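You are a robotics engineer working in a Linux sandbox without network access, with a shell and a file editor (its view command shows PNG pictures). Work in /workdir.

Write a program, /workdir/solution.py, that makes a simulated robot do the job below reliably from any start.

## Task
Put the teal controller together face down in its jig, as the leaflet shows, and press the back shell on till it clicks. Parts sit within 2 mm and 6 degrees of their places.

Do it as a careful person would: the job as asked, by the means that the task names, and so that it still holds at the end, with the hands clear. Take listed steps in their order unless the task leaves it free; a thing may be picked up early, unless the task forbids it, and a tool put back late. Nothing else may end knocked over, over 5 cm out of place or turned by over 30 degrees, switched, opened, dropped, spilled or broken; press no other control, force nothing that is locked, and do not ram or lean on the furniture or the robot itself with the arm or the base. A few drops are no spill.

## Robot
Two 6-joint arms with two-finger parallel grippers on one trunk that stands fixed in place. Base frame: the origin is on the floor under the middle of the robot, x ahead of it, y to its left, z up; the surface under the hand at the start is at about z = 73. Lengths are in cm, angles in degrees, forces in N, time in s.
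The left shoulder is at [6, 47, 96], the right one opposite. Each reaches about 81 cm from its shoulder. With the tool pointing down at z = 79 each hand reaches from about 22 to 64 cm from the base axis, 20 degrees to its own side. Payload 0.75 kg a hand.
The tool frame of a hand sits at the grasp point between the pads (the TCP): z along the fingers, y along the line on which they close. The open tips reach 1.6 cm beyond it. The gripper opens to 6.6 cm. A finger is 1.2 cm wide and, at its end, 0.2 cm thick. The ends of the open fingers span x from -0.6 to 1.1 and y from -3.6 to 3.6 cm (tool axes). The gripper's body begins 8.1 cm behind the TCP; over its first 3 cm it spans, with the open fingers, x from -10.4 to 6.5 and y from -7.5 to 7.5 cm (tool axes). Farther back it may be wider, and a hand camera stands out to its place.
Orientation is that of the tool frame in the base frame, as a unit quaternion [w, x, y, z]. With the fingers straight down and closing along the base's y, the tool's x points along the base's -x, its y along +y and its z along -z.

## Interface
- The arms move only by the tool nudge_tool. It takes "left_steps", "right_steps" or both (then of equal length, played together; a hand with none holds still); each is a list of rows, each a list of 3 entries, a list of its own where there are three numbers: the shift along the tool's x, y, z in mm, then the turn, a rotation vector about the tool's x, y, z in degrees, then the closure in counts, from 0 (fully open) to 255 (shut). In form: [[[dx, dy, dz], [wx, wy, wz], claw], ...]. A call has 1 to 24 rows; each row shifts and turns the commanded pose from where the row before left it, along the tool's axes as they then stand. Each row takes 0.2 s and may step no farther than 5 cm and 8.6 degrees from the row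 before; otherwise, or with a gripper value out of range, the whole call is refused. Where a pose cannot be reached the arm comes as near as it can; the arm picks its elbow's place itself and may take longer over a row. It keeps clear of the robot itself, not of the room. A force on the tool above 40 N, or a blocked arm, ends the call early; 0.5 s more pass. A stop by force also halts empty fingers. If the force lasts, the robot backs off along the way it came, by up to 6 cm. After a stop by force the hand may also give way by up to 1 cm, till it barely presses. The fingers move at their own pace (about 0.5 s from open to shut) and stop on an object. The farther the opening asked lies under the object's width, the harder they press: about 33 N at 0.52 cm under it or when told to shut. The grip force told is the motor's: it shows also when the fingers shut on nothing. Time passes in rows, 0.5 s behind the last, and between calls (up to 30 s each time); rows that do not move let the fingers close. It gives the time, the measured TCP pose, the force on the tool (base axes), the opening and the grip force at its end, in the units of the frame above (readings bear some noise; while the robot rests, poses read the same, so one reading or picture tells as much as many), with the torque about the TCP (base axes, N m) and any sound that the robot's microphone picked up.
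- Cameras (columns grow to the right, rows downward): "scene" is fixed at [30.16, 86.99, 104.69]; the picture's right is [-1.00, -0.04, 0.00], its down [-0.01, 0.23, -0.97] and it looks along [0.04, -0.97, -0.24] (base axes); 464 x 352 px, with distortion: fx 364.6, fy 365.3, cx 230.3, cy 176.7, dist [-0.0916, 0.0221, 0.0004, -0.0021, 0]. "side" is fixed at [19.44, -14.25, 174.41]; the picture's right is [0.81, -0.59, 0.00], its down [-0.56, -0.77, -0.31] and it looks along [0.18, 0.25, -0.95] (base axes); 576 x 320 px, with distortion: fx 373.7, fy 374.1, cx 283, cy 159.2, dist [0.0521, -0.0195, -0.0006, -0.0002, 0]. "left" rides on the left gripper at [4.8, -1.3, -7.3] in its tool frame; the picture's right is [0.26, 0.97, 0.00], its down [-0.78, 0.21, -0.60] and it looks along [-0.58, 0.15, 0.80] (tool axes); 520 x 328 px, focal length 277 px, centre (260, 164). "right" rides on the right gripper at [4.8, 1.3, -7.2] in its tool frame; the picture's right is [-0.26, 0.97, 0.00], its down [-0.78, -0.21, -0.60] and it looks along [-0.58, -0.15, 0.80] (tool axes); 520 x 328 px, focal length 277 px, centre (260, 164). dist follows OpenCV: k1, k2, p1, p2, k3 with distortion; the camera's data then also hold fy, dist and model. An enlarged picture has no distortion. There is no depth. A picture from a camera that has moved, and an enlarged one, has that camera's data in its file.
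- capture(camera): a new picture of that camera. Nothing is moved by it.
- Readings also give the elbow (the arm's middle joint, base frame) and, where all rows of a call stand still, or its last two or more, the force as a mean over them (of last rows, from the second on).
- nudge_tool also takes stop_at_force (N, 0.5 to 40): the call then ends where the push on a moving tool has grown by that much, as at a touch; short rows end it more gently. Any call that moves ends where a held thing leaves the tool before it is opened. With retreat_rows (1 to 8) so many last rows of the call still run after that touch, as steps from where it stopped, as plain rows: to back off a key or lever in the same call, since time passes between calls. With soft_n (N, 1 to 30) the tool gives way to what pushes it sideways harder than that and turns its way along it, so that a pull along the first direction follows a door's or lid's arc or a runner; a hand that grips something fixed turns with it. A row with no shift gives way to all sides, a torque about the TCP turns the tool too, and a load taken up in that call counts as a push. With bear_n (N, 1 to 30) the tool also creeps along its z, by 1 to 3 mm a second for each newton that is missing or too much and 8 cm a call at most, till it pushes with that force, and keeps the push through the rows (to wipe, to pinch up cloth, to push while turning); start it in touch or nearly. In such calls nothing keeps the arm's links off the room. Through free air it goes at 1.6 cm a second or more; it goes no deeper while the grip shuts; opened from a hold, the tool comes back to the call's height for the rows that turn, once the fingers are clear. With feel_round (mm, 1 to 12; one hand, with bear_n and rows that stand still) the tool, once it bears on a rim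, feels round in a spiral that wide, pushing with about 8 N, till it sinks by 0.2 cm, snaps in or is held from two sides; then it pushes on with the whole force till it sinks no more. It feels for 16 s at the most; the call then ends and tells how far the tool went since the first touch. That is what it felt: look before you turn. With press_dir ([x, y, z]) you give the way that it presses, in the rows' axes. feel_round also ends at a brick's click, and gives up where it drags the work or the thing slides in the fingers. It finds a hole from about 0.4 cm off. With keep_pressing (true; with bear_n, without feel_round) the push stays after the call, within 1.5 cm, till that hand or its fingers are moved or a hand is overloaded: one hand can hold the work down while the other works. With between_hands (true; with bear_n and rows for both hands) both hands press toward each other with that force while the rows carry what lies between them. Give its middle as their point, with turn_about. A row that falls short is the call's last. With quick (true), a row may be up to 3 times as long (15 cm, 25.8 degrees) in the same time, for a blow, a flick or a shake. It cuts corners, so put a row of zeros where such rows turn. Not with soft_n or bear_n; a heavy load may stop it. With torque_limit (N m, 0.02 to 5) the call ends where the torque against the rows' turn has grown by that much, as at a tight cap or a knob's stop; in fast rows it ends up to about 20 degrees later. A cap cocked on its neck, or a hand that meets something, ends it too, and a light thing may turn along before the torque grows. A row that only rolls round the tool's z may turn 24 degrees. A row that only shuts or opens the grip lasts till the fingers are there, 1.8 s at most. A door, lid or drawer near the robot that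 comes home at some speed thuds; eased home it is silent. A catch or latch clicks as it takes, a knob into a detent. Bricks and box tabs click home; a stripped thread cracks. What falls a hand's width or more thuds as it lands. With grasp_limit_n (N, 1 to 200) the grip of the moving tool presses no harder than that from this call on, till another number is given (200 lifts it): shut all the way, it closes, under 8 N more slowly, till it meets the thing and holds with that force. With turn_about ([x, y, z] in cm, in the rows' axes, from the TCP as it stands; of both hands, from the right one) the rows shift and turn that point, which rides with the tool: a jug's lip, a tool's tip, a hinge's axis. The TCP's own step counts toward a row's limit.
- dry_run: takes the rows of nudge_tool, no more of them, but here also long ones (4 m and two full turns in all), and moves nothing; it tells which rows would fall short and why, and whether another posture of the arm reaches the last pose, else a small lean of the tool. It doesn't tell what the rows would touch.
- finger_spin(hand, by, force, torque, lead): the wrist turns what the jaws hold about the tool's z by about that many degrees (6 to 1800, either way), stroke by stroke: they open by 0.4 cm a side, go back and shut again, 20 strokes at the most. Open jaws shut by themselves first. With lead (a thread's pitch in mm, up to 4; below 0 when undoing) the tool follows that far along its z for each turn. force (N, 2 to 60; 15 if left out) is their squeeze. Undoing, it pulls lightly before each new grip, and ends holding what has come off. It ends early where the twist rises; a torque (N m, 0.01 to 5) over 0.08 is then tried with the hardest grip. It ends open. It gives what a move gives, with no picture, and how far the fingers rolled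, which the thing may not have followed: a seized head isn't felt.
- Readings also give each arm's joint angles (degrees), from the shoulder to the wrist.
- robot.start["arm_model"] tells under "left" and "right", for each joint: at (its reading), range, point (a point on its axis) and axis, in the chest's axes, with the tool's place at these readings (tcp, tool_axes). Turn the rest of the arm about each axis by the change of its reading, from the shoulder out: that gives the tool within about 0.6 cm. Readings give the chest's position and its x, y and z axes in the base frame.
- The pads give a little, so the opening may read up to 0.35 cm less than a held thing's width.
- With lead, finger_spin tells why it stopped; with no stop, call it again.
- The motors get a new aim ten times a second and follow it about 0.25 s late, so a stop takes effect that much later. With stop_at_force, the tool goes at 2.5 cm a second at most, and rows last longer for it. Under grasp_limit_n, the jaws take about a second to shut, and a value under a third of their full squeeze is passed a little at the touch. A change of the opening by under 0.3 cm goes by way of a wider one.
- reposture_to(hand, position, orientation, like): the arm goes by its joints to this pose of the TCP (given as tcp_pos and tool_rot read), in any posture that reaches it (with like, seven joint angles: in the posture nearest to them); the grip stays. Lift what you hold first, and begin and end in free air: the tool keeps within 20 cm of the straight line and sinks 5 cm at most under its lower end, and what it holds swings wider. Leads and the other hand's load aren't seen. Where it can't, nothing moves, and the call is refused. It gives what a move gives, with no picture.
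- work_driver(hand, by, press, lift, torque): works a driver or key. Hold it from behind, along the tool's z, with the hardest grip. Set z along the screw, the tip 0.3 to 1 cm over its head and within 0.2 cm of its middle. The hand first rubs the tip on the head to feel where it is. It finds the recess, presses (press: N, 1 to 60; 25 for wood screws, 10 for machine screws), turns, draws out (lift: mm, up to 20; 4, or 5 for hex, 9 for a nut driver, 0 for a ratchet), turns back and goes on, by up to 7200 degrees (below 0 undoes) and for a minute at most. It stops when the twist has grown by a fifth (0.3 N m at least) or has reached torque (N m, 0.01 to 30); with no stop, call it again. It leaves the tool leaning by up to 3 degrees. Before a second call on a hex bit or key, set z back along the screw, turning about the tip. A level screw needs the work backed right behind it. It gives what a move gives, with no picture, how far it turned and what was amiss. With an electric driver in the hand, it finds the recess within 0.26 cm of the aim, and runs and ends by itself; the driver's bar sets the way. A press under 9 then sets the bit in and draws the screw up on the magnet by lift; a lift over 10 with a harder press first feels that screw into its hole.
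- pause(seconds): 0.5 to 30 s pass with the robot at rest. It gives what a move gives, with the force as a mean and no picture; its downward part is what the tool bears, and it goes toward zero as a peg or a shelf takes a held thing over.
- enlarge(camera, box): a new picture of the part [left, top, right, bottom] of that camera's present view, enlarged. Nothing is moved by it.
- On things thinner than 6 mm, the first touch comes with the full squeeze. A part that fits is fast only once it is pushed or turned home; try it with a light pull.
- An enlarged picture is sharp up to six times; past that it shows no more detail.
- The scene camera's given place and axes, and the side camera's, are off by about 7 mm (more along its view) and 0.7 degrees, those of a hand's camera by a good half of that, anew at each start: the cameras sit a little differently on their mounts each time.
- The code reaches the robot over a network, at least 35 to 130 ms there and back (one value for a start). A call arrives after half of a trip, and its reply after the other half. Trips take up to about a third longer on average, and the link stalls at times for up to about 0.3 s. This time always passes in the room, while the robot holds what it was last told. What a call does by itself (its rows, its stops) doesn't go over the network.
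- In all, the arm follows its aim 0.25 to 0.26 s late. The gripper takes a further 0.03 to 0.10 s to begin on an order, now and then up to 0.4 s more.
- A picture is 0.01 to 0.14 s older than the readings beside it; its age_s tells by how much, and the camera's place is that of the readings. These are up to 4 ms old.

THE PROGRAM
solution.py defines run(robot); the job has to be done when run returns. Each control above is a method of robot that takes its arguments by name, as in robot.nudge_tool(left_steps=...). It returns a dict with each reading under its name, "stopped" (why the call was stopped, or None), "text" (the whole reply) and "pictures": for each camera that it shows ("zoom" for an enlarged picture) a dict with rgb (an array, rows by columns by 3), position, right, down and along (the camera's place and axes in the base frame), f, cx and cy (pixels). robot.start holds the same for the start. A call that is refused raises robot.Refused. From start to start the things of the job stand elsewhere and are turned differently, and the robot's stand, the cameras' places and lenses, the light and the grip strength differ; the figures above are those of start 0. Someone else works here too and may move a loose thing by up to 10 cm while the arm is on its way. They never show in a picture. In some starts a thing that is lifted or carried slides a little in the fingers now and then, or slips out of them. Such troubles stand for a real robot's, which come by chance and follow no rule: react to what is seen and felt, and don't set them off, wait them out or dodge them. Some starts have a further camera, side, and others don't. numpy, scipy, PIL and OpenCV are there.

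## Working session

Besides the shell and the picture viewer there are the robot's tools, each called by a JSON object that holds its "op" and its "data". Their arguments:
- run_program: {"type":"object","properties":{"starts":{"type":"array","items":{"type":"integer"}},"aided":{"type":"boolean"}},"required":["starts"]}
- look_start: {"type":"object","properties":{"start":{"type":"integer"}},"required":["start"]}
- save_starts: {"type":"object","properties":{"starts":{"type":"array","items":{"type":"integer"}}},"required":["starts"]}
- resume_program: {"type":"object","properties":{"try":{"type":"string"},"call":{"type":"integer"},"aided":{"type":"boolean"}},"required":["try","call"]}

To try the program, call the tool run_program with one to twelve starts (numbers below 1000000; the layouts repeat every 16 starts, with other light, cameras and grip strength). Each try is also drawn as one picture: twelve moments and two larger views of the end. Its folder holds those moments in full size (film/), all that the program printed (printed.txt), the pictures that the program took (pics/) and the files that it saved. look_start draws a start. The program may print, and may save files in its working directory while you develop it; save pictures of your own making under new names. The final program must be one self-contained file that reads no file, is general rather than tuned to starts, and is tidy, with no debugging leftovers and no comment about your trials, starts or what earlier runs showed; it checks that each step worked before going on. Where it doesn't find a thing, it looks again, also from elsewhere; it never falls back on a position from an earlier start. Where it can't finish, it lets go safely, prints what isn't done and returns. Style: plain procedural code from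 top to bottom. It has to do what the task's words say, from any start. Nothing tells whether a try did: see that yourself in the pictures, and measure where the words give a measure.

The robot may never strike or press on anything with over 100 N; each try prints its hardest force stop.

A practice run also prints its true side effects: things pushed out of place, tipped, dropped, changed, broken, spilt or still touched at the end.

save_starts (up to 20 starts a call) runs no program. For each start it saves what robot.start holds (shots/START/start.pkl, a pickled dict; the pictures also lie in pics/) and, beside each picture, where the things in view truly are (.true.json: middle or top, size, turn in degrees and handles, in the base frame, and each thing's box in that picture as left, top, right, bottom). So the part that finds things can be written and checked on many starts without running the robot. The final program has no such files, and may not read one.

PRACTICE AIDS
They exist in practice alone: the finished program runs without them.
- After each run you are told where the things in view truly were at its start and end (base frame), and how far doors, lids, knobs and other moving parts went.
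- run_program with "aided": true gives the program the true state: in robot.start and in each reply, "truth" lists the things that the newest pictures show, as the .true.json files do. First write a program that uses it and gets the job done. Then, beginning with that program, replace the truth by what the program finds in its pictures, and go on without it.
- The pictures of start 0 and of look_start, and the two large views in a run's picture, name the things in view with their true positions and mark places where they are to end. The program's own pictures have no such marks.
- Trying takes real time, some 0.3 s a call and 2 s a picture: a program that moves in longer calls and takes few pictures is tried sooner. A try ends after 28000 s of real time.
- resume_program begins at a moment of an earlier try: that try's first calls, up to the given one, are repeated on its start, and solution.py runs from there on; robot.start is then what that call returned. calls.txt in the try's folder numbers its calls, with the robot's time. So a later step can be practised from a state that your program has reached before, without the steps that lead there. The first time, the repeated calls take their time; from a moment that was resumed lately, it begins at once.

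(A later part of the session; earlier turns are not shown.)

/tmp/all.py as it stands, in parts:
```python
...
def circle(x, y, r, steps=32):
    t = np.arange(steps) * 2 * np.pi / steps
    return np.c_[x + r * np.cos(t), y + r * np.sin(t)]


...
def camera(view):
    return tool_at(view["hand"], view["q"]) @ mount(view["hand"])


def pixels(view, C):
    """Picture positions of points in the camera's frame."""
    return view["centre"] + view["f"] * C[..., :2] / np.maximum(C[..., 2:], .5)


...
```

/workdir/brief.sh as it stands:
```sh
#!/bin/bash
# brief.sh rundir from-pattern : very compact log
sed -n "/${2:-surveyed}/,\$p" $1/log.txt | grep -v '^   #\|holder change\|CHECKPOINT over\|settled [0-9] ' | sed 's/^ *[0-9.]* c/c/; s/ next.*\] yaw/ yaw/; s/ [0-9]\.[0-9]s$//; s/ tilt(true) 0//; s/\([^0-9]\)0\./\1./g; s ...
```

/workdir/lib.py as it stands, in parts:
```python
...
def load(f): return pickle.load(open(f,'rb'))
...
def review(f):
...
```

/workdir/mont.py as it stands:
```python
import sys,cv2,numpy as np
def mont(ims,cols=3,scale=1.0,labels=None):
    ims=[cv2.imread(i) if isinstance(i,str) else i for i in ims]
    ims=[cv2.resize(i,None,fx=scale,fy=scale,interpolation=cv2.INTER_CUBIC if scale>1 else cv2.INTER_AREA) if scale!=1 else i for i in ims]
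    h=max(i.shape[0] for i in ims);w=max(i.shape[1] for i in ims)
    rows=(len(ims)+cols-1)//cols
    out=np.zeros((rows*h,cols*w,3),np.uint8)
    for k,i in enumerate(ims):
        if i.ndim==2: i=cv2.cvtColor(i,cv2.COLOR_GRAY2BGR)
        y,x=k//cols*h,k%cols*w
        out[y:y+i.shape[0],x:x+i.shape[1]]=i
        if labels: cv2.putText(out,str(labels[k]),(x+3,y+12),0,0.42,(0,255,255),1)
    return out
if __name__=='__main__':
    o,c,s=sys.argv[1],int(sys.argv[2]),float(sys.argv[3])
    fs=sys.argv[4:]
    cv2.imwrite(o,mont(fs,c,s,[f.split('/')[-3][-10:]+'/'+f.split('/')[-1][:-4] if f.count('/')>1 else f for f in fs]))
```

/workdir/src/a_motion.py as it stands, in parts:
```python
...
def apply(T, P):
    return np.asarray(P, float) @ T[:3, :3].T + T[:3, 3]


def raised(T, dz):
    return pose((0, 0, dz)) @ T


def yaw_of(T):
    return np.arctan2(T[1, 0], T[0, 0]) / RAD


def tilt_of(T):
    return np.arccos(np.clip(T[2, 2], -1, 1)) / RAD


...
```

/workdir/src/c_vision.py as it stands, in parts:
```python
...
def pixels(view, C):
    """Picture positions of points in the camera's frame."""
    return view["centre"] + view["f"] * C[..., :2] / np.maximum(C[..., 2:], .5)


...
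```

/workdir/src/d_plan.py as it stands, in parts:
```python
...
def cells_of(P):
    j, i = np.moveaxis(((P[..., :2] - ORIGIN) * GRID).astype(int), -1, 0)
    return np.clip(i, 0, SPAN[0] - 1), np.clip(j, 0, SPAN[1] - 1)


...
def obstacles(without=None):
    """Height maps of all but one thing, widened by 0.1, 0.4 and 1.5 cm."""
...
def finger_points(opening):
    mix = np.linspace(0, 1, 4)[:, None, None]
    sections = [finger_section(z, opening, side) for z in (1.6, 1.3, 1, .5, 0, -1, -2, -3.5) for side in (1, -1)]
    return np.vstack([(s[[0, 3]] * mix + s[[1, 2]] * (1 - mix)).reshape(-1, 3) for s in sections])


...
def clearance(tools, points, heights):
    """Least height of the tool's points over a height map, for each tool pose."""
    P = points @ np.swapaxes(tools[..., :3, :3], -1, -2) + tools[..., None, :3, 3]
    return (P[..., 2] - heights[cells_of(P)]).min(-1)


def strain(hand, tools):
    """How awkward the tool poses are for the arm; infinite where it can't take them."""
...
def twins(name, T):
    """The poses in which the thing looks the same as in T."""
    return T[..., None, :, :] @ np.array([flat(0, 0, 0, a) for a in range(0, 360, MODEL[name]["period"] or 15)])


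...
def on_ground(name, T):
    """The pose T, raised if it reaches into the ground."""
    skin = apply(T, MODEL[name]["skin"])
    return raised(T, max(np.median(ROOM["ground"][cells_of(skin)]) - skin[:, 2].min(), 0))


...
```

View /workdir/v/a.png

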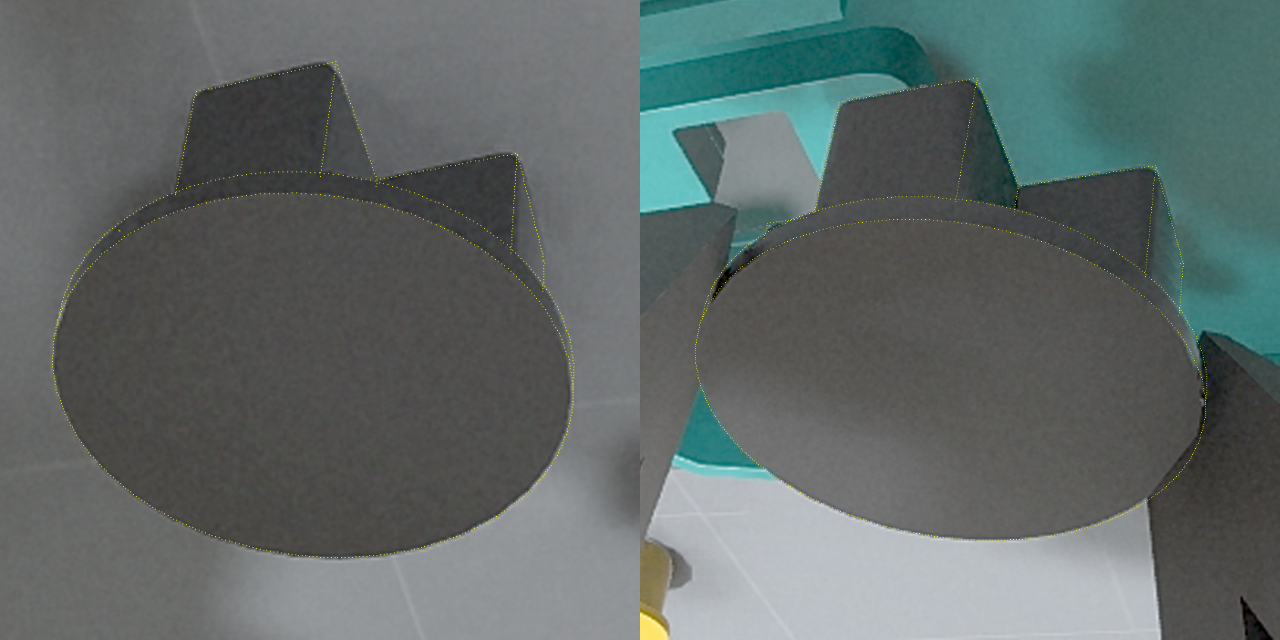

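```bash
cd /workdir && for n in key purple orange white battery motor sheet board front back; do echo -n "$n: "; grep -h "see#[0-9]* $n . r0.6" runs/030_*/log.txt | grep "tilt(true) 0" | sed 's/.* z \(-\?[0-9.]*\) .*/\1/' | tr '\n' ' '; echo; done; grep -h SEATED runs/030_*/log.txt | sed 's/.*SEATED//' | sort -s -k1,1 | tr -s ' ' | cut -c1-80
```

```text
key: 0.07 0.15 0.17 0.12 0.15 0.19 0.10 0.17 0.12 0.02 0.10 0.15 
purple: -0.08 0.14 0.21 0.08 0.02 -0.00 0.04 0.17 0.18 0.18 0.20 0.20 0.17 
orange: -0.07 0.13 0.14 0.09 0.15 0.17 0.11 0.17 
white: 0.04 0.08 0.23 0.16 0.18 0.01 0.09 0.14 0.18 
battery: -0.08 0.13 0.15 0.07 0.05 0.05 
motor: 0.06 0.00 0.03 
sheet: 0.05 0.08 0.08 0.11 0.06 0.03 
board: 0.14 0.04 0.09 0.05 0.10 
front: -0.04 0.05 0.01 0.08 0.11 0.08 -0.03 0.05 0.04 0.02 0.02 0.00 -0.01 -0.01 
back: 0.22 0.13 
 back [-0.02 -0.02 -0. 0.02 -0.24 -0.07] 0.04 [75.8, 77.5] 0
 battery [-0.1 -0.13 -0. -0.71 -0.25 0.31] 0.16 [76.1, 77.0] 0
 battery [-0.03 -0.07 0. 1. 0.25 0.25] 0.18 [76.1, 77.0] 0
 battery [ 0.02 0.07 0. 0.77 -0.76 -1. ] 0.07 [76.1, 77.0] 0
 board [ 0.07 0.02 -0. 1.04 0.33 0.04] 0.15 [76.0, 76.5] 0
 board [-0.04 -0.09 0. -0.18 0.19 -0.02] 0.17 [76.0, 76.5] 1
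 board [ 0.02 0.02 -0. 0.09 -0.39 -0.22] 0.18 [76.0, 76.5] 0
 front [-0.03 -0.08 0. -0.18 -0.09 0.02] 0.01 [74.7, 76.6] 0
 front [-0.02 0.05 -0. -0.02 -0.08 0.02] -0.00 [74.7, 76.6] 0
 front [-0.02 0.06 0. 0.05 -0.03 0.12] 0.00 [74.7, 76.6] 0
 front [-0.01 0.02 -0. -0.22 -0.13 -0.27] 0.03 [74.7, 76.6] 0
 front [ 0.07 0.02 0. -0.01 -0.26 -0.33] 0.03 [74.7, 76.6] 0
 front [-0. -0. 0. -0.37 -0.23 -0.01] 0.01 [74.7, 76.6] 0
 front [ 0.02 -0.01 0. 0.07 -0.13 0.01] 0.01 [74.7, 76.6] 0
 front [-0.04 -0.05 0. -0.23 -0.1 0.07] -0.01 [74.7, 76.6] 0
 key [-0.04 0.06 -0. -0.13 -0.42 -2.37] 0.12 [74.3, 75.5] 0
 key [-0.02 0.02 0. 0.07 -0.2 1.21] 0.05 [74.3, 75.5] 0
 key [-0.03 0.01 -0. 0.54 0.02 -2.79] 0.12 [74.3, 75.5] 0
 key [ 0.02 -0.01 0. 0.42 0.2 1.61] 0.11 [74.3, 75.5] 0
 key [-0.04 -0.02 -0. -0.3 0.19 2.57] 0.18 [74.3, 75.5] 0
 key [ 0. 0.09 0. 0.35 -0.04 0.01] 0.12 [74.3, 75.5] 0
 key [-0.05 -0.03 -0. 0.24 0.35 3.87] 0.11 [74.3, 75.5] 0
 key [ 0.03 0.06 -0. -0.25 -0.15 0.03] 0.18 [74.3, 75.5] 0
 motor [ 0. -0.1 -0. -0.6 0.25 0.47] 0.03 [76.1, 77.2] 0
 motor [ 0.05 -0.06 -0. -0.62 -0.71 0.05] -0.05 [76.1, 77.2] 1
 orange [-0.05 -0.01 -0. -0.33 0.11 0.11] 0.09 [74.3, 75.5] 0
 orange [ 0.02 -0.01 0. -0.45 -0.25 1.68] 0.10 [74.3, 75.5] 0
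 orange [ 0.05 0.01 -0. -0.3 -0.01 0.44] 0.14 [74.3, 75.5] 0
 orange [ 0.05 0.06 -0. 0.03 -0.46 -0.71] 0.03 [74.3, 75.5] 0
 orange [ 0.03 -0.06 0. -0.5 -0.18 -2.79] 0.17 [74.3, 75.5] 0
 orange [ 0.04 0.03 0. 0.77 0.54 -0.32] 0.13 [74.3, 75.5] 0
 orange [-0.07 -0. 0. -0.67 0.19 3.65] 0.11 [74.3, 75.5] 0
 orange [ 0.03 0.05 -0. -0.47 -0.45 -0.02] 0.05 [74.3, 75.5] 0
 purple [-0.04 0.07 -0. -0.19 0.58 0.55] 0.10 [74.3, 75.5] 0
 purple [ 0.01 0.01 -0. -0.19 0.17 1.89] 0.14 [74.3, 75.5] 0
 purple [ 0.03 0.05 0. 0.58 -0.24 -1.6 ] 0.05 [74.3, 75.5] 0
 purple [ 0.03 0.04 -0. -0.18 -0.02 0.12] 0.08 [74.3, 75.5] 0
 purple [-0.08 0.08 0. -1. 1.13 -2.65] -0.17 [74.7, 76.6] 34
 purple [ 0.05 -0.01 -0. 0.4 -0.31 -0.28] 0.15 [74.3, 75.5] 0
 purple [ 0.01 -0.02 -0. 0.32 0.31 -1.59] 0.22 [74.3, 75.5] 0
 purple [-0.01 -0. 0. 0.47 0.33 -0.93] 0.09 [74.3, 75.5] 0
 sheet [-0.07 -0.02 0. -0.02 -0.12 -0.21] 0.04 [75.5, 76.0] 0
 sheet [ 0.06 -0.09 -0. -0.65 -0.34 0.08] 0.13 [75.5, 76.0] 0
 sheet [-0.04 -0.04 -0. 0.19 0.18 0.28] 0.11 [75.5, 76.0] 0
 sheet [ 0.07 0.05 0. -0.35 -0.34 0.08] 0.07 [75.5, 76.0] 0
 white [ 0.02 0.08 -0. 0.25 -0.98 -0.48] 0.28 [74.3, 75.5] 0
 white [-0.03 0.03 -0. 0.08 0.23 3.17] 0.09 [74.3, 75.5] 0
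 white [ 0.01 -0. 0. 0.39 -0.6 1.15] 0.17 [74.3, 75.5] 0
 white [-0. 0.02 0. 1.27 -0.09 0.11] 0.14 [74.3, 75.5] 0
 white [-0. 0.02 -0. 0.02 -0.02 2.28] 0.13 [74.3, 75.5] 0
 white [ 0.04 -0.01 0. 0.57 -0.39 -0.89] 0.12 [74.3, 75.5] 0
 white [-0.02 -0.02 -0. -0.31 -0.31 -0.75] 0.11 [74.3, 75.5] 0
 white [-0.01 -0.07 0. 1.23 -0.29 1.97] 0.10 [74.3, 75.5] 0
 yellow [ 0.1 -0.03 0. 0.2 -0.67 -0.4 ] 0.17 [74.3, 75.5] 0
 yellow [-0. 0.03 -0. -0.42 0.07 -1.51] 0.12 [74.3, 75.5] 0
 yellow [ 0.02 -0.01 -0. 0.44 0.14 -0.38] 0.15 [74.3, 75.5] 0
 yellow [ 0.03 -0.04 0. 0.25 -0.64 -1.16] 0.11 [74.3, 75.5] 0
 yellow [-0. -0.04 -0. 0.13 -0.22 -0.22] 0.11 [74.3, 75.5] 0
 yellow [ 0.01 -0. -0. -0.07 -0.06 0.19] 0.20 [74.3, 75.5] 0
```

```bash
cd /workdir && ./brief.sh runs/030_start26 "done key" 130 | sed -n '2,42p' | grep -v "seat change"; n=$(grep -B1 "SEATED purple" runs/030_start26/log.txt | head -1 | sed 's/.*see#\([0-9]*\).*/\1/'); ./brief.sh runs/030_start26 "done white" 150; ./brief.sh runs/030_start18 "done white" 150; python3 mont.py v/a.png 3 0.8 runs/030_start26/o/0$((n-2)).jpg runs/030_start26/o/0$((n-1)).jpg runs/030_start26/o/0$n.jpg $(ls runs/030_start26/o/*.jpg | tail -2) $(ls runs/030_start18/o/*.jpg | tail -1)
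```

```text
c247 PLAN purple 8.5 left lean -0 1.4 [34.93 1.49]
c250 #55 purple l r1.5 q .87 s .78 p 1.00 sh 1.00 yaw -.0 z .01
c253 #56 purple l r.6 q .88 s .79 p 1.00 sh 1.00 yaw -.0 z .02
c260 shut 1.25 22.1 grip error [.06 . .07 -.5 .22 -5.32]
c262 #57 purple l r.3 q .83 s .74 p 1.00 sh .64 yaw -98.5 tilt 2.9 
c262 held change [.16 .12 -.11 1.94 1.25 -3.16] o 1.25
c263 STOP [35.93 1.49 73.6]
c266 #58 purple l r.3 q .83 s .74 p .76 sh .63 yaw -18.6 tilt 1.1 
c266 held change [-.02 -.01 -.02 -.2 .71 -4.04] o 1.25
c269 put down at [35.85 1.83 73.42]
c271 PLAN purple 4.5 right lean -25 1.4
c274 #59 purple r r1.5 q .87 s .78 p 1.00 sh 1.00 yaw -.0 z -.03
c277 #60 purple r r.6 q .85 s .76 p 1.00 sh 1.00 yaw .0 z -.00
c281 shut 1.26 21.8 grip error [-.04 . -.01 .42 .13 3.99]
c283 #61 purple r r.3 q .84 s .75 p 1.00 sh .65 yaw 112.5 tilt 3.4 
c283 held change [.19 -.12 .01 -3.14 -2.02 2.77] o 1.26
c286 #62 purple r r.3 q .81 s .75 p .38 sh .64 yaw 3.3 tilt .5 
c286 held change [-.03 . .03 -1.25 .11 2.43] o 1.26
c287 #63 jig r r2.0 q .90 s .81 p .99 sh .71 yaw -89.9 tilt .2 
c287 jig change [.01 .01 .08 -.41 -.27 -.19]
c297 before [.09 .16 .44]
c298 after [-.1 -.07 -.21] [-5.8 -4.9 4.2]
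c299 s at [-.06 -.07 -.16]
c300 down [.06 -.02 -.21] [3.2 2.9 5.7]
c304 #66 under [-.02 -.01 -. .25 .05 .35] s .82 sh .84
c305 #67 purple r r.4 q .73 s .64 p 1.00 sh .49 yaw .0 tilt(true) 34 z -.45
c305 SEATED purple [-.08 .08 . -1. 1.13 -2.65] -.17 [74.7, 76.6] 34
c305 CHECKPOINT done purple
c305 PLAN orange 2.2 right lean 25 1.4
c307 #68 orange r r1.5 q .95 s .86 p .78 sh 1.00 yaw -.0 z .21
c310 #69 orange r r.6 q .94 s .85 p .59 sh 1.00 yaw -.0 z .15
c316 shut 1.25 22.9 grip error [.11 . -.03 -.44 -.43 6.28]
c318 #70 orange r r.3 q .91 s .84 p .48 sh .54 yaw -84.7 tilt .0 
c318 held change [-.07 . .13 -.3 -.02 -.84] o 1.25
c320 #71 orange r r.3 q .86 s .84 p .13 sh .56 yaw -120.9 tilt .4 
c320 held change [. -.01 -.01 -.43 -.03 -.77] o 1.25
c321 #72 jig r r2.0 q .91 s .82 p .82 sh .52 yaw -90.2 tilt .3 
c321 jig change [.03 -.03 -.02 . -.01 -.3]
c387 CHECKPOINT done white
c387 PLAN yellow 1.8 right lean 20 1.4
c391 #87 yellow r r1.5 q .63 s .54 p 1.00 sh 1.00 yaw -.0 tilt(true) 81 z -1.24
c392 #88 yellow r r1.5 q .87 s .81 p .64 sh 1.00 yaw .0 tilt(true) 81 z .46
c392 lies otherwise [-.18 -1.74 2.19 -74.77 -19.95 -27.53]
c392 PLAN yellow inf left lean -50 1.4
c392 SHOVE yellow inf
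c394 END
c470 CHECKPOINT done white
c470 PLAN yellow 1.6 right lean 20 1.4
c475 #102 yellow r r1.5 q .64 s .55 p .95 sh 1.00 yaw -.0 tilt(true) 81 z -.63
c476 #103 yellow r r1.5 q .75 s .69 p .65 sh 1.00 yaw .0 tilt(true) 81 z .57
c476 lies otherwise [-.85 -1.81 2.13 -75.81 -7.38 -28.56]
c476 PLAN yellow inf left lean -50 1.4
c476 SHOVE yellow inf
c478 END
```

View /workdir/v/a.png

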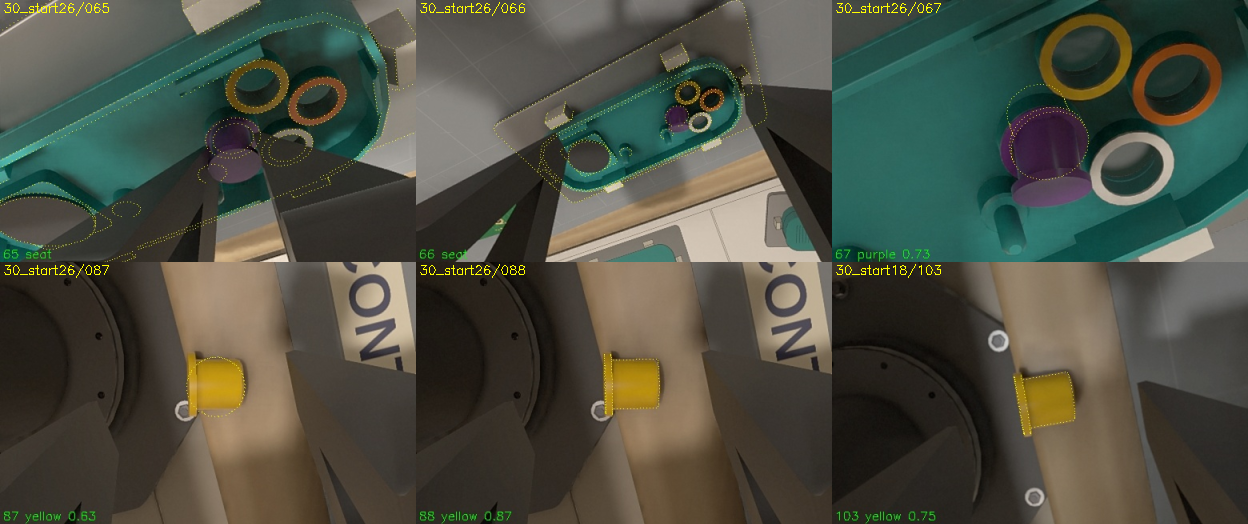

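```bash
cd /workdir && grep -h -B1 SEATED runs/030_*/log.txt | grep see# | awk '{print $4,$10}' | sort -s -k1,1 | awk '{a[$1]=a[$1]" "$2} END{for(k in a)print k,a[k]}'; ./brief.sh runs/030_start22 "done motor" 130; ./brief.sh runs/030_start30 "done battery" 130;  ./brief.sh runs/030_start29 "done key" 130 | head -12; ./brief.sh runs/030_start19 "done front" 130 | head -20;  ./brief.sh runs/030_start26 "surveyed" 130 | head -32
```

```text
orange  0.84 0.85 0.84 0.84 0.80 0.82 0.83 0.83
battery  0.84 0.84 0.84
front  0.86 0.83 0.84 0.85 0.85 0.85 0.84 0.85
purple  0.85 0.82 0.84 0.84 0.64 0.84 0.79 0.83
key  0.86 0.83 0.84 0.85 0.85 0.85 0.82 0.86
board  0.85 0.86 0.86
yellow  0.82 0.83 0.81 0.80 0.83 0.84
white  0.83 0.84 0.84 0.83 0.81 0.84 0.83 0.82
motor  0.81 0.85
back  0.81
sheet  0.87 0.86 0.87 0.87
c618 CHECKPOINT done motor
c618 PLAN back 5.0 right lean 15 5.8 [37.09 -11.7]
c622 #140 back r r1.5 q .93 s .84 p 1.00 sh .74 yaw -.2 z .12
c625 #141 back r r.6 q .93 s .84 p 1.00 sh .71 yaw -.2 z .13
c635 settled 10 [-1.08 .41 -1.57 -.33 .36 -.05]
c636 shut 5.71 22.2 grip error [-.16 . -.09 -.1 .9 -.66]
c638 #142 back r r.3 q .94 s .85 p 1.00 sh .56 yaw 63.3 tilt .6 
c638 held change [.01 -.02 .31 .4 -.26 .68] o 5.71
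c639 STOP
c640 STOP
c641 STOP
c642 STOP
c643 STOP
c644 STOP
c645 STOP
c646 STOP
c647 STOP
c648 STOP
c649 STOP
c650 STOP
c651 STOP
c652 STOP
c653 STOP
c654 STOP
c655 STOP
c656 STOP
c657 STOP
c658 STOP
c659 STOP
c660 STOP
c661 STOP
c662 STOP
c663 STOP
c664 STOP
c665 STOP
c666 STOP
c667 STOP
c668 STOP
c669 STOP
c670 END
c663 CHECKPOINT done battery
c663 PLAN motor 5.8 right lean 25 1.4 [50.21 -24.78]
c667 #155 motor r r1.5 q .83 s .74 p .58 sh 1.00 yaw .2 tilt(true) 21 z .22
c668 #156 motor r r1.5 q .87 s .82 p .56 sh 1.00 yaw .2 tilt(true) 21 z .71
c668 lies otherwise [.63 -.49 -. -12.95 -17.77 .4]
c668 PLAN motor inf left lean -20 1.4
c668 SHOVE motor inf
c670 END
c172 CHECKPOINT done key
c172 PLAN purple 3.8 right lean 25 1.4
c175 #40 purple r r1.5 q .86 s .86 p -.00 sh 1.00 yaw -.0 z .26
c176 #41 purple r r1.5 q .86 s .86 p -.00 sh 1.00 yaw .0 z .26
c180 candidate purple [32.8 12.6 73.6]
c181 #42 purple l r1.5 q .91 s .87 p .32 sh 1.00 yaw -.0 z .41
c181 PLAN purple 3.6 right lean 25 1.4
c185 #43 purple r r1.5 q .86 s .86 p -.00 sh 1.00 yaw .0 z .28
c186 #44 purple r r1.5 q .86 s .86 p -.00 sh 1.00 yaw -.0 z .28
c190 candidate purple [32.7 12.7 73.6]
c191 #45 purple l r1.5 q .92 s .86 p .36 sh 1.00 yaw .0 z .40
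c191 PLAN purple 3.6 right lean 25 1.4
c135 CHECKPOINT done front
c135 PLAN key .4 right lean -10 2.9
c138 #28 key r r1.5 q .69 s .60 p 1.00 sh 1.00 yaw 38.6 tilt(true) 28 z .52
c139 #29 key r r1.5 q .80 s .74 p 1.00 sh 1.00 yaw -27.6 tilt(true) 28 z .79
c139 lies otherwise [.87 -.73 .12 -20. -19.68 3.92]
c139 PLAN key .9 right lean 5 2.9
c141 #30 key r r1.5 q .92 s .83 p 1.00 sh .79 yaw 42.1 tilt(true) 28 z .91
c141 lies otherwise [.31 .32 .02 15.22 -11.37 1.55]
c141 PLAN key 5.6 right lean -30 2.9
c145 #31 key r r1.5 q .74 s .65 p 1.00 sh 1.00 yaw -2.7 tilt(true) 28 z .46
c146 #32 key r r1.5 q .85 s .79 p 1.00 sh 1.00 yaw 1.4 tilt(true) 28 z .86
c146 lies otherwise [.46 .5 -.03 14.73 -9.8 -8.05]
c146 PLAN key 1.3 right lean -20 2.9
c148 #33 key r r1.5 q .89 s .80 p 1.00 sh 1.00 yaw .4 tilt(true) 28 z .83
c151 #34 key r r.6 q .90 s .81 p 1.00 sh 1.00 yaw .6 tilt(true) 28 z .85
c155 shut 2.75 22.8 grip error [.08 . -.08 .27 -.24 -.96]
c157 #35 key r r.3 q .80 s .71 p 1.00 sh .76 yaw -171.4 tilt 29.8 
c158 #36 key r r1.2 q .85 s .80 p 1.00 sh .76 yaw -171.2 tilt 26.2 
c158 held change [.07 .03 .21 1.51 -2.78 2.51] o 2.75
c161 #37 key r r.3 q .87 s .78 p 1.00 sh .75 yaw 90.9 tilt .3 
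c67 CHECKPOINT surveyed
c67 JIG GAIN 13.13695651184652 [1.45 -3.3 . . . -6.] 6.29335040549095
c67 PLAN front inf left lean -20 5.8
c67 SHOVE front 8.20688950536628 left
c70 #13 front l r1.5 q .61 s .85 p .14 sh .19 yaw .9 z .19
c71 #14 front l r1.5 q .43 s .76 p -.52 sh .15 yaw 5.1 z .59
c83 candidate front [52.64 8.99 73.6]
c84 #15 front l r1.5 q .94 s .85 p 1.00 sh 1.00 yaw .0 z -.00
c84 JIG GAIN 13.13695651184652 [1.45 -3.3 . . . -6.] 6.29335040549095
c84 PLAN front 8.4 left lean 20 5.8 [46.88 7.59]
c86 #16 front l r1.5 q .95 s .86 p .62 sh .65 yaw .1 z .02
c89 #17 front l r.6 q .94 s .85 p .77 sh .62 yaw .0 z -.03
c93 shut 5.75 21.6 grip error [.01 -. .05 .09 .03 -.11]
c95 #18 front l r.3 q .93 s .84 p .88 sh .54 yaw -103.7 tilt .3 
c95 held change [.03 -.01 .05 -.16 -.03 .28] o 5.75
c96 STOP [46.88 7.59 73.6]
c97 STOPPED stopped in row 6 (left hand): the held thing left the tool; the commanded pose is now the measured one
c97 SLIPPED front .0 [47.55 10.28 77.99]
c100 candidate front [49.09 8.37 73.6]
c101 #19 front l r1.5 q .95 s .86 p .91 sh 1.00 yaw -.6 z -.04
c101 JIG GAIN 13.13695651184652 [1.45 -3.3 . . . -6.] 6.29335040549095
c101 PLAN front 4.6 right lean 40 5.8
c105 #20 front r r1.5 q .94 s .85 p .63 sh .68 yaw -.5 z .05
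c108 #21 front r r.6 q .93 s .84 p .59 sh .64 yaw -.5 z .05
c111 shut 5.73 22.1 grip error [.01 . .01 -.22 .27 .85]
c113 #22 front r r.3 q .92 s .83 p .59 sh .49 yaw -101.7 tilt .3 
c113 held change [-.04 -.04 . .27 .13 -.02] o 5.73
c115 #23 front r r.3 q .93 s .84 p .57 sh .49 yaw -79.9 tilt .8 
c115 held change [. . -. .36 .05 .02] o 5.73
c116 #24 jig r r2.0 q .43 s .48 p .63 sh .32 yaw -89.1 tilt 4.7 
c118 #25 jig r r12.0 q .71 s .84 p .86 sh .23 yaw -80.6 tilt .6 
c118 jig change [1.51 2.59 .13 -.24 -.57 -.55]
```

```bash
cd /workdir && cat > t6.py <<'E'
from lib import *
for f in sorted(glob.glob('runs/030_*/o/*.pkl')):
    d=load(f)
    if d.get('name') in RINGS and d['reach']==1.5 and d['found'] and d['found'][0]['quality']>.8:
        d,v=review(f); T=inv(camera(v))@d['found'][0]['pose']; im=cv2.GaussianBlur(v['image'],(0,0),2)*ARM[v['hand']]['balance']
        def c(P): u=np.clip(pixels(v,apply(T,P)),0,(519,327)).astype(int); return np.median(im[u[:,1],u[:,0]],0)
        m=MODEL[d['name']]['paints'][0]; a,b=c(m[1]),c(m[2]); hsv=lambda x:cv2.cvtColor((x+4).reshape(1,1,3).astype('f4'),cv2.COLOR_RGB2HSV).ravel()
        print(d['name'],f[9:16],f[-7:-4],v['hand'][0],hsv(a),hsv(b),ARM[v['hand']]['balance'],'%.2f'%d['found'][0]['paint'])
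E
python3 t6.py | sort -s -k1,1 | awk '$1=="purple"||$1=="white"||NR%3==0' | awk '!s[$1$2$4]++' | tr -s ' '
```

```text
orange start19 052 l [22.14 0.91 96.37] [14.7 0.04 57.98] [0.98 0.99 1.03] 1.00
orange start26 068 r [ 13.77 0.4 219.62] [ 1.34 0.01 93.28] [0.96 0.99 1.05] 0.78
orange start30 096 l [21.65 0.92 93.96] [223.57 0.01 88.06] [1.04 1.01 0.96] 1.00
purple start17 034 l [285.44 0.58 82.5 ] [12.08 0.01 64.56] [0.95 0.99 1.07] 1.00
purple start18 075 r [286.44 0.56 57.65] [23.61 0.01 49.93] [1. 0.99 1.01] 0.87
purple start19 043 l [287.54 0.43 57.87] [ 5.57 0.01 57.17] [0.98 0.99 1.03] 1.00
purple start22 048 l [285.39 0.62 79.41] [29.43 0.02 66.67] [1.04 1. 0.96] 1.00
purple start26 055 l [287.9 0.57 73.61] [32.82 0.03 59.82] [0.9 1.01 1.11] 1.00
purple start26 059 r [286.14 0.58 90.79] [28.45 0.06 47.14] [0.96 0.99 1.05] 1.00
purple start28 033 l [281.34 0.59 132.94] [215.42 0.03 91.1 ] [0.93 1. 1.08] 1.00
purple start29 040 r [281.91 0.11 176.16] [19.79 0.17 78.12] [0.97 0.98 1.06] -0.00
purple start29 042 l [283.37 0.2 173.04] [46.05 0.1 96.19] [0.96 0.98 1.06] 0.32
purple start30 081 l [293.88 0.12 215.38] [333.44 0.01 69.87] [1.04 1.01 0.96] 0.00
white start17 053 l [ 32.6 0.13 153.56] [21.8 0.18 89.95] [0.95 0.99 1.07] 1.00
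white start18 093 l [ 30.95 0.09 194.2 ] [219.15 0.01 92.67] [1. 0.98 1.02] 1.00
white start19 061 l [ 28.36 0.07 180.74] [218.28 0.01 81.11] [0.98 0.99 1.03] 1.00
white start22 069 l [ 33.23 0.15 108.11] [52.69 0.01 52.51] [1.04 1. 0.96] 1.00
white start26 078 r [ 22.97 0.03 220.98] [48.97 0.1 77.71] [0.96 0.99 1.05] 1.00
white start28 051 l [ 35.07 0.13 164.56] [40.55 0.03 80.35] [0.93 1. 1.08] 1.00
white start29 085 l [ 32.17 0.16 122.02] [52.99 0.19 62.69] [0.96 0.98 1.06] 1.00
white start29 091 r [ 18.06 0.04 207.55] [27.26 0.01 65.18] [0.97 0.98 1.06] 1.00
white start30 105 l [ 30.81 0.07 254.54] [ 19.12 0.18 115.82] [1.04 1.01 0.96] 1.00
yellow start17 063 l [ 41.69 0.9 127.65] [24.21 0.03 63.23] [0.95 0.99 1.07] 1.00
yellow start22 083 l [42.56 0.95 96.52] [51.23 0.01 48.6 ] [1.04 1. 0.96] 1.00
yellow start29 100 l [ 42.48 0.95 118.75] [29.01 0.05 60.2 ] [0.96 0.98 1.06] 1.00
```

```bash
cd /workdir && cat > t7.py <<'E'
from lib import *
def rest(f):
    d=load(f)
    for k in ('ARM','PLACE','ROOM','FITTED','STATUS'): globals()[k].clear(); globals()[k].update(d[k])
    MODEL['jig']=d['jig']
def why(name):
    T=on_ground(name,PLACE[name]); maps=obstacles(name); ch=GRIPS[name]
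    print(name,PLACE[name][:3,3],T[:3,3],tilt_of(T),yaw_of(T),'ground',ROOM['ground'][cells_of(T[:3,3])])
    for h in HANDS:
        tools=twins(name,T)[:,None]@np.array([g['pose'] for g in ch]); st=strain(h,tools)+strain(h,raised(tools,4.5))/4
        lev=abs(tools[...,2,1])<.4; ok=np.isfinite(st)&lev
        for i,j in sorted(zip(*np.nonzero(ok)),key=lambda ij:st[ij]+(tools[ij][2,1]/.15)**2)[:8]:
            w=ch[j]['width']; t=tools[i,j]; print(h,i,j,'w',w,'strain %.1f roll %.2f tilt %.0f'%(st[i,j],t[2,1],tilt_of(t@DOWN)),'fing %.2f body %.2f'%(clearance(t,np.r_[finger_points(w),finger_points(w+.6)],maps[0]),clearance(t,BODY,maps[2])))
if __name__=='__main__':
  for cp,o,name in (('runs/030_start26/cp387.pkl','runs/030_start26/o/088.pkl','yellow'),('runs/030_start18/cp470.pkl','runs/030_start18/o/103.pkl','yellow'),('runs/030_start30/cp663.pkl','runs/030_start30/o/156.pkl','motor')):
    rest(cp); PLACE[name]=load(o)['found'][0]['pose']; why(name)
E
python3 t7.py
```

```text
yellow [30.61 -4.6  73.26] [30.61 -4.6  73.49] 82.13982675511296 172.76161901542432 ground 73.0
left 12 18 w 1.4 strain 0.0 roll -0.02 tilt 42 fing 0.10 body -10.74
left 12 19 w 1.4 strain 0.0 roll -0.02 tilt 37 fing 0.12 body -9.71
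left 12 20 w 1.4 strain 0.0 roll -0.02 tilt 32 fing 0.15 body -8.75
left 0 0 w 1.4 strain 0.0 roll 0.02 tilt 32 fing 0.16 body -9.89
left 0 1 w 1.4 strain 0.0 roll 0.02 tilt 37 fing 0.14 body -11.26
left 0 2 w 1.4 strain 0.0 roll 0.02 tilt 42 fing 0.12 body -12.66
left 12 17 w 1.4 strain 0.0 roll -0.02 tilt 47 fing 0.09 body -11.75
left 0 3 w 1.4 strain 0.0 roll 0.02 tilt 47 fing 0.11 body -14.07
right 12 17 w 1.4 strain 0.0 roll -0.02 tilt 47 fing 0.09 body -11.75
right 12 18 w 1.4 strain 0.0 roll -0.02 tilt 42 fing 0.10 body -10.74
right 12 19 w 1.4 strain 0.0 roll -0.02 tilt 37 fing 0.12 body -9.71
right 12 20 w 1.4 strain 0.0 roll -0.02 tilt 32 fing 0.15 body -8.75
right 0 0 w 1.4 strain 0.0 roll 0.02 tilt 32 fing 0.16 body -9.89
right 0 1 w 1.4 strain 0.0 roll 0.02 tilt 37 fing 0.14 body -11.26
right 0 2 w 1.4 strain 0.0 roll 0.02 tilt 42 fing 0.12 body -12.66
right 0 3 w 1.4 strain 0.0 roll 0.02 tilt 47 fing 0.11 body -14.07
yellow [30.49  9.54 73.17] [30.49  9.54 73.51] 81.34104887833284 -132.38466455366998 ground 73.0
left 23 0 w 1.4 strain 0.0 roll -0.07 tilt 32 fing 0.14 body -10.05
left 23 1 w 1.4 strain 0.0 roll -0.07 tilt 37 fing 0.12 body -11.41
left 23 2 w 1.4 strain 0.0 roll -0.07 tilt 41 fing 0.10 body -12.80
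left 23 3 w 1.4 strain 0.0 roll -0.07 tilt 46 fing 0.08 body -14.21
left 23 4 w 1.4 strain 0.0 roll -0.07 tilt 51 fing 0.07 body -15.62
left 23 5 w 1.4 strain 0.0 roll -0.07 tilt 56 fing 0.07 body -17.02
left 23 6 w 1.4 strain 0.0 roll -0.07 tilt 61 fing 0.06 body -18.41
left 23 7 w 1.4 strain 0.0 roll -0.07 tilt 66 fing 0.06 body -19.77
right 10 20 w 1.4 strain 0.3 roll 0.32 tilt 36 fing -0.14 body -4.91
right 22 0 w 1.4 strain 0.3 roll -0.32 tilt 36 fing -0.13 body -12.07
right 10 19 w 1.4 strain 0.4 roll 0.32 tilt 40 fing -0.17 body -12.21
right 22 1 w 1.4 strain 0.5 roll -0.32 tilt 40 fing -0.15 body -13.36
right 10 18 w 1.4 strain 0.8 roll 0.32 tilt 44 fing -0.19 body -13.14
right 22 2 w 1.4 strain 0.9 roll -0.32 tilt 44 fing -0.17 body -14.68
right 10 17 w 1.4 strain 1.3 roll 0.32 tilt 49 fing -0.20 body -14.10
right 22 3 w 1.4 strain 1.5 roll -0.32 tilt 49 fing -0.18 body -16.01
motor [ 64.21 -25.14  73.71] [ 64.21 -25.14  73.71] 21.191118805607918 -37.82736150538435 ground 73.6
right 0 55 w 2.6 strain 1.1 roll -0.29 tilt 36 fing 0.61 body -5.12
```

```bash
cd /workdir && python3 - <<'E'
import cv2,json,numpy as np
ims=[]
for c in('scene','side'):
    d=json.load(open(f'shots/0/pics/000_{c}.json')); im=cv2.imread(f'shots/0/pics/000_{c}.png')
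    im=cv2.resize((255*(im/255)**.55).astype('u1'),None,fx=1.7,fy=1.7,interpolation=cv2.INTER_CUBIC)
    k=lambda *n:[d[x] for x in n if x in d][0]
    R=np.array([d['right'],d['down'],d['along']]); p=np.array(d['position'])
    for x in(0,8,16,24):
        for y in range(-40,41,20):
            for z,col in((88,(0,0,255)),):
                C=R@([x,y,z]-p); u=(np.array([d['cx'],d['cy']])+k('f','fx')*C[:2]/C[2])*1.7
                cv2.circle(im,tuple(u.astype(int).tolist()),2,col,-1); cv2.putText(im,f'{x},{y}',tuple(u.astype(int).tolist()),0,.35,(0,255,255),1)
    ims.append(im)
h=max(i.shape[0] for i in ims); cv2.imwrite('v/a.png',np.hstack([cv2.copyMakeBorder(i,0,h-i.shape[0],0,0,0) for i in ims]))
E
```

```text
(no output)
```

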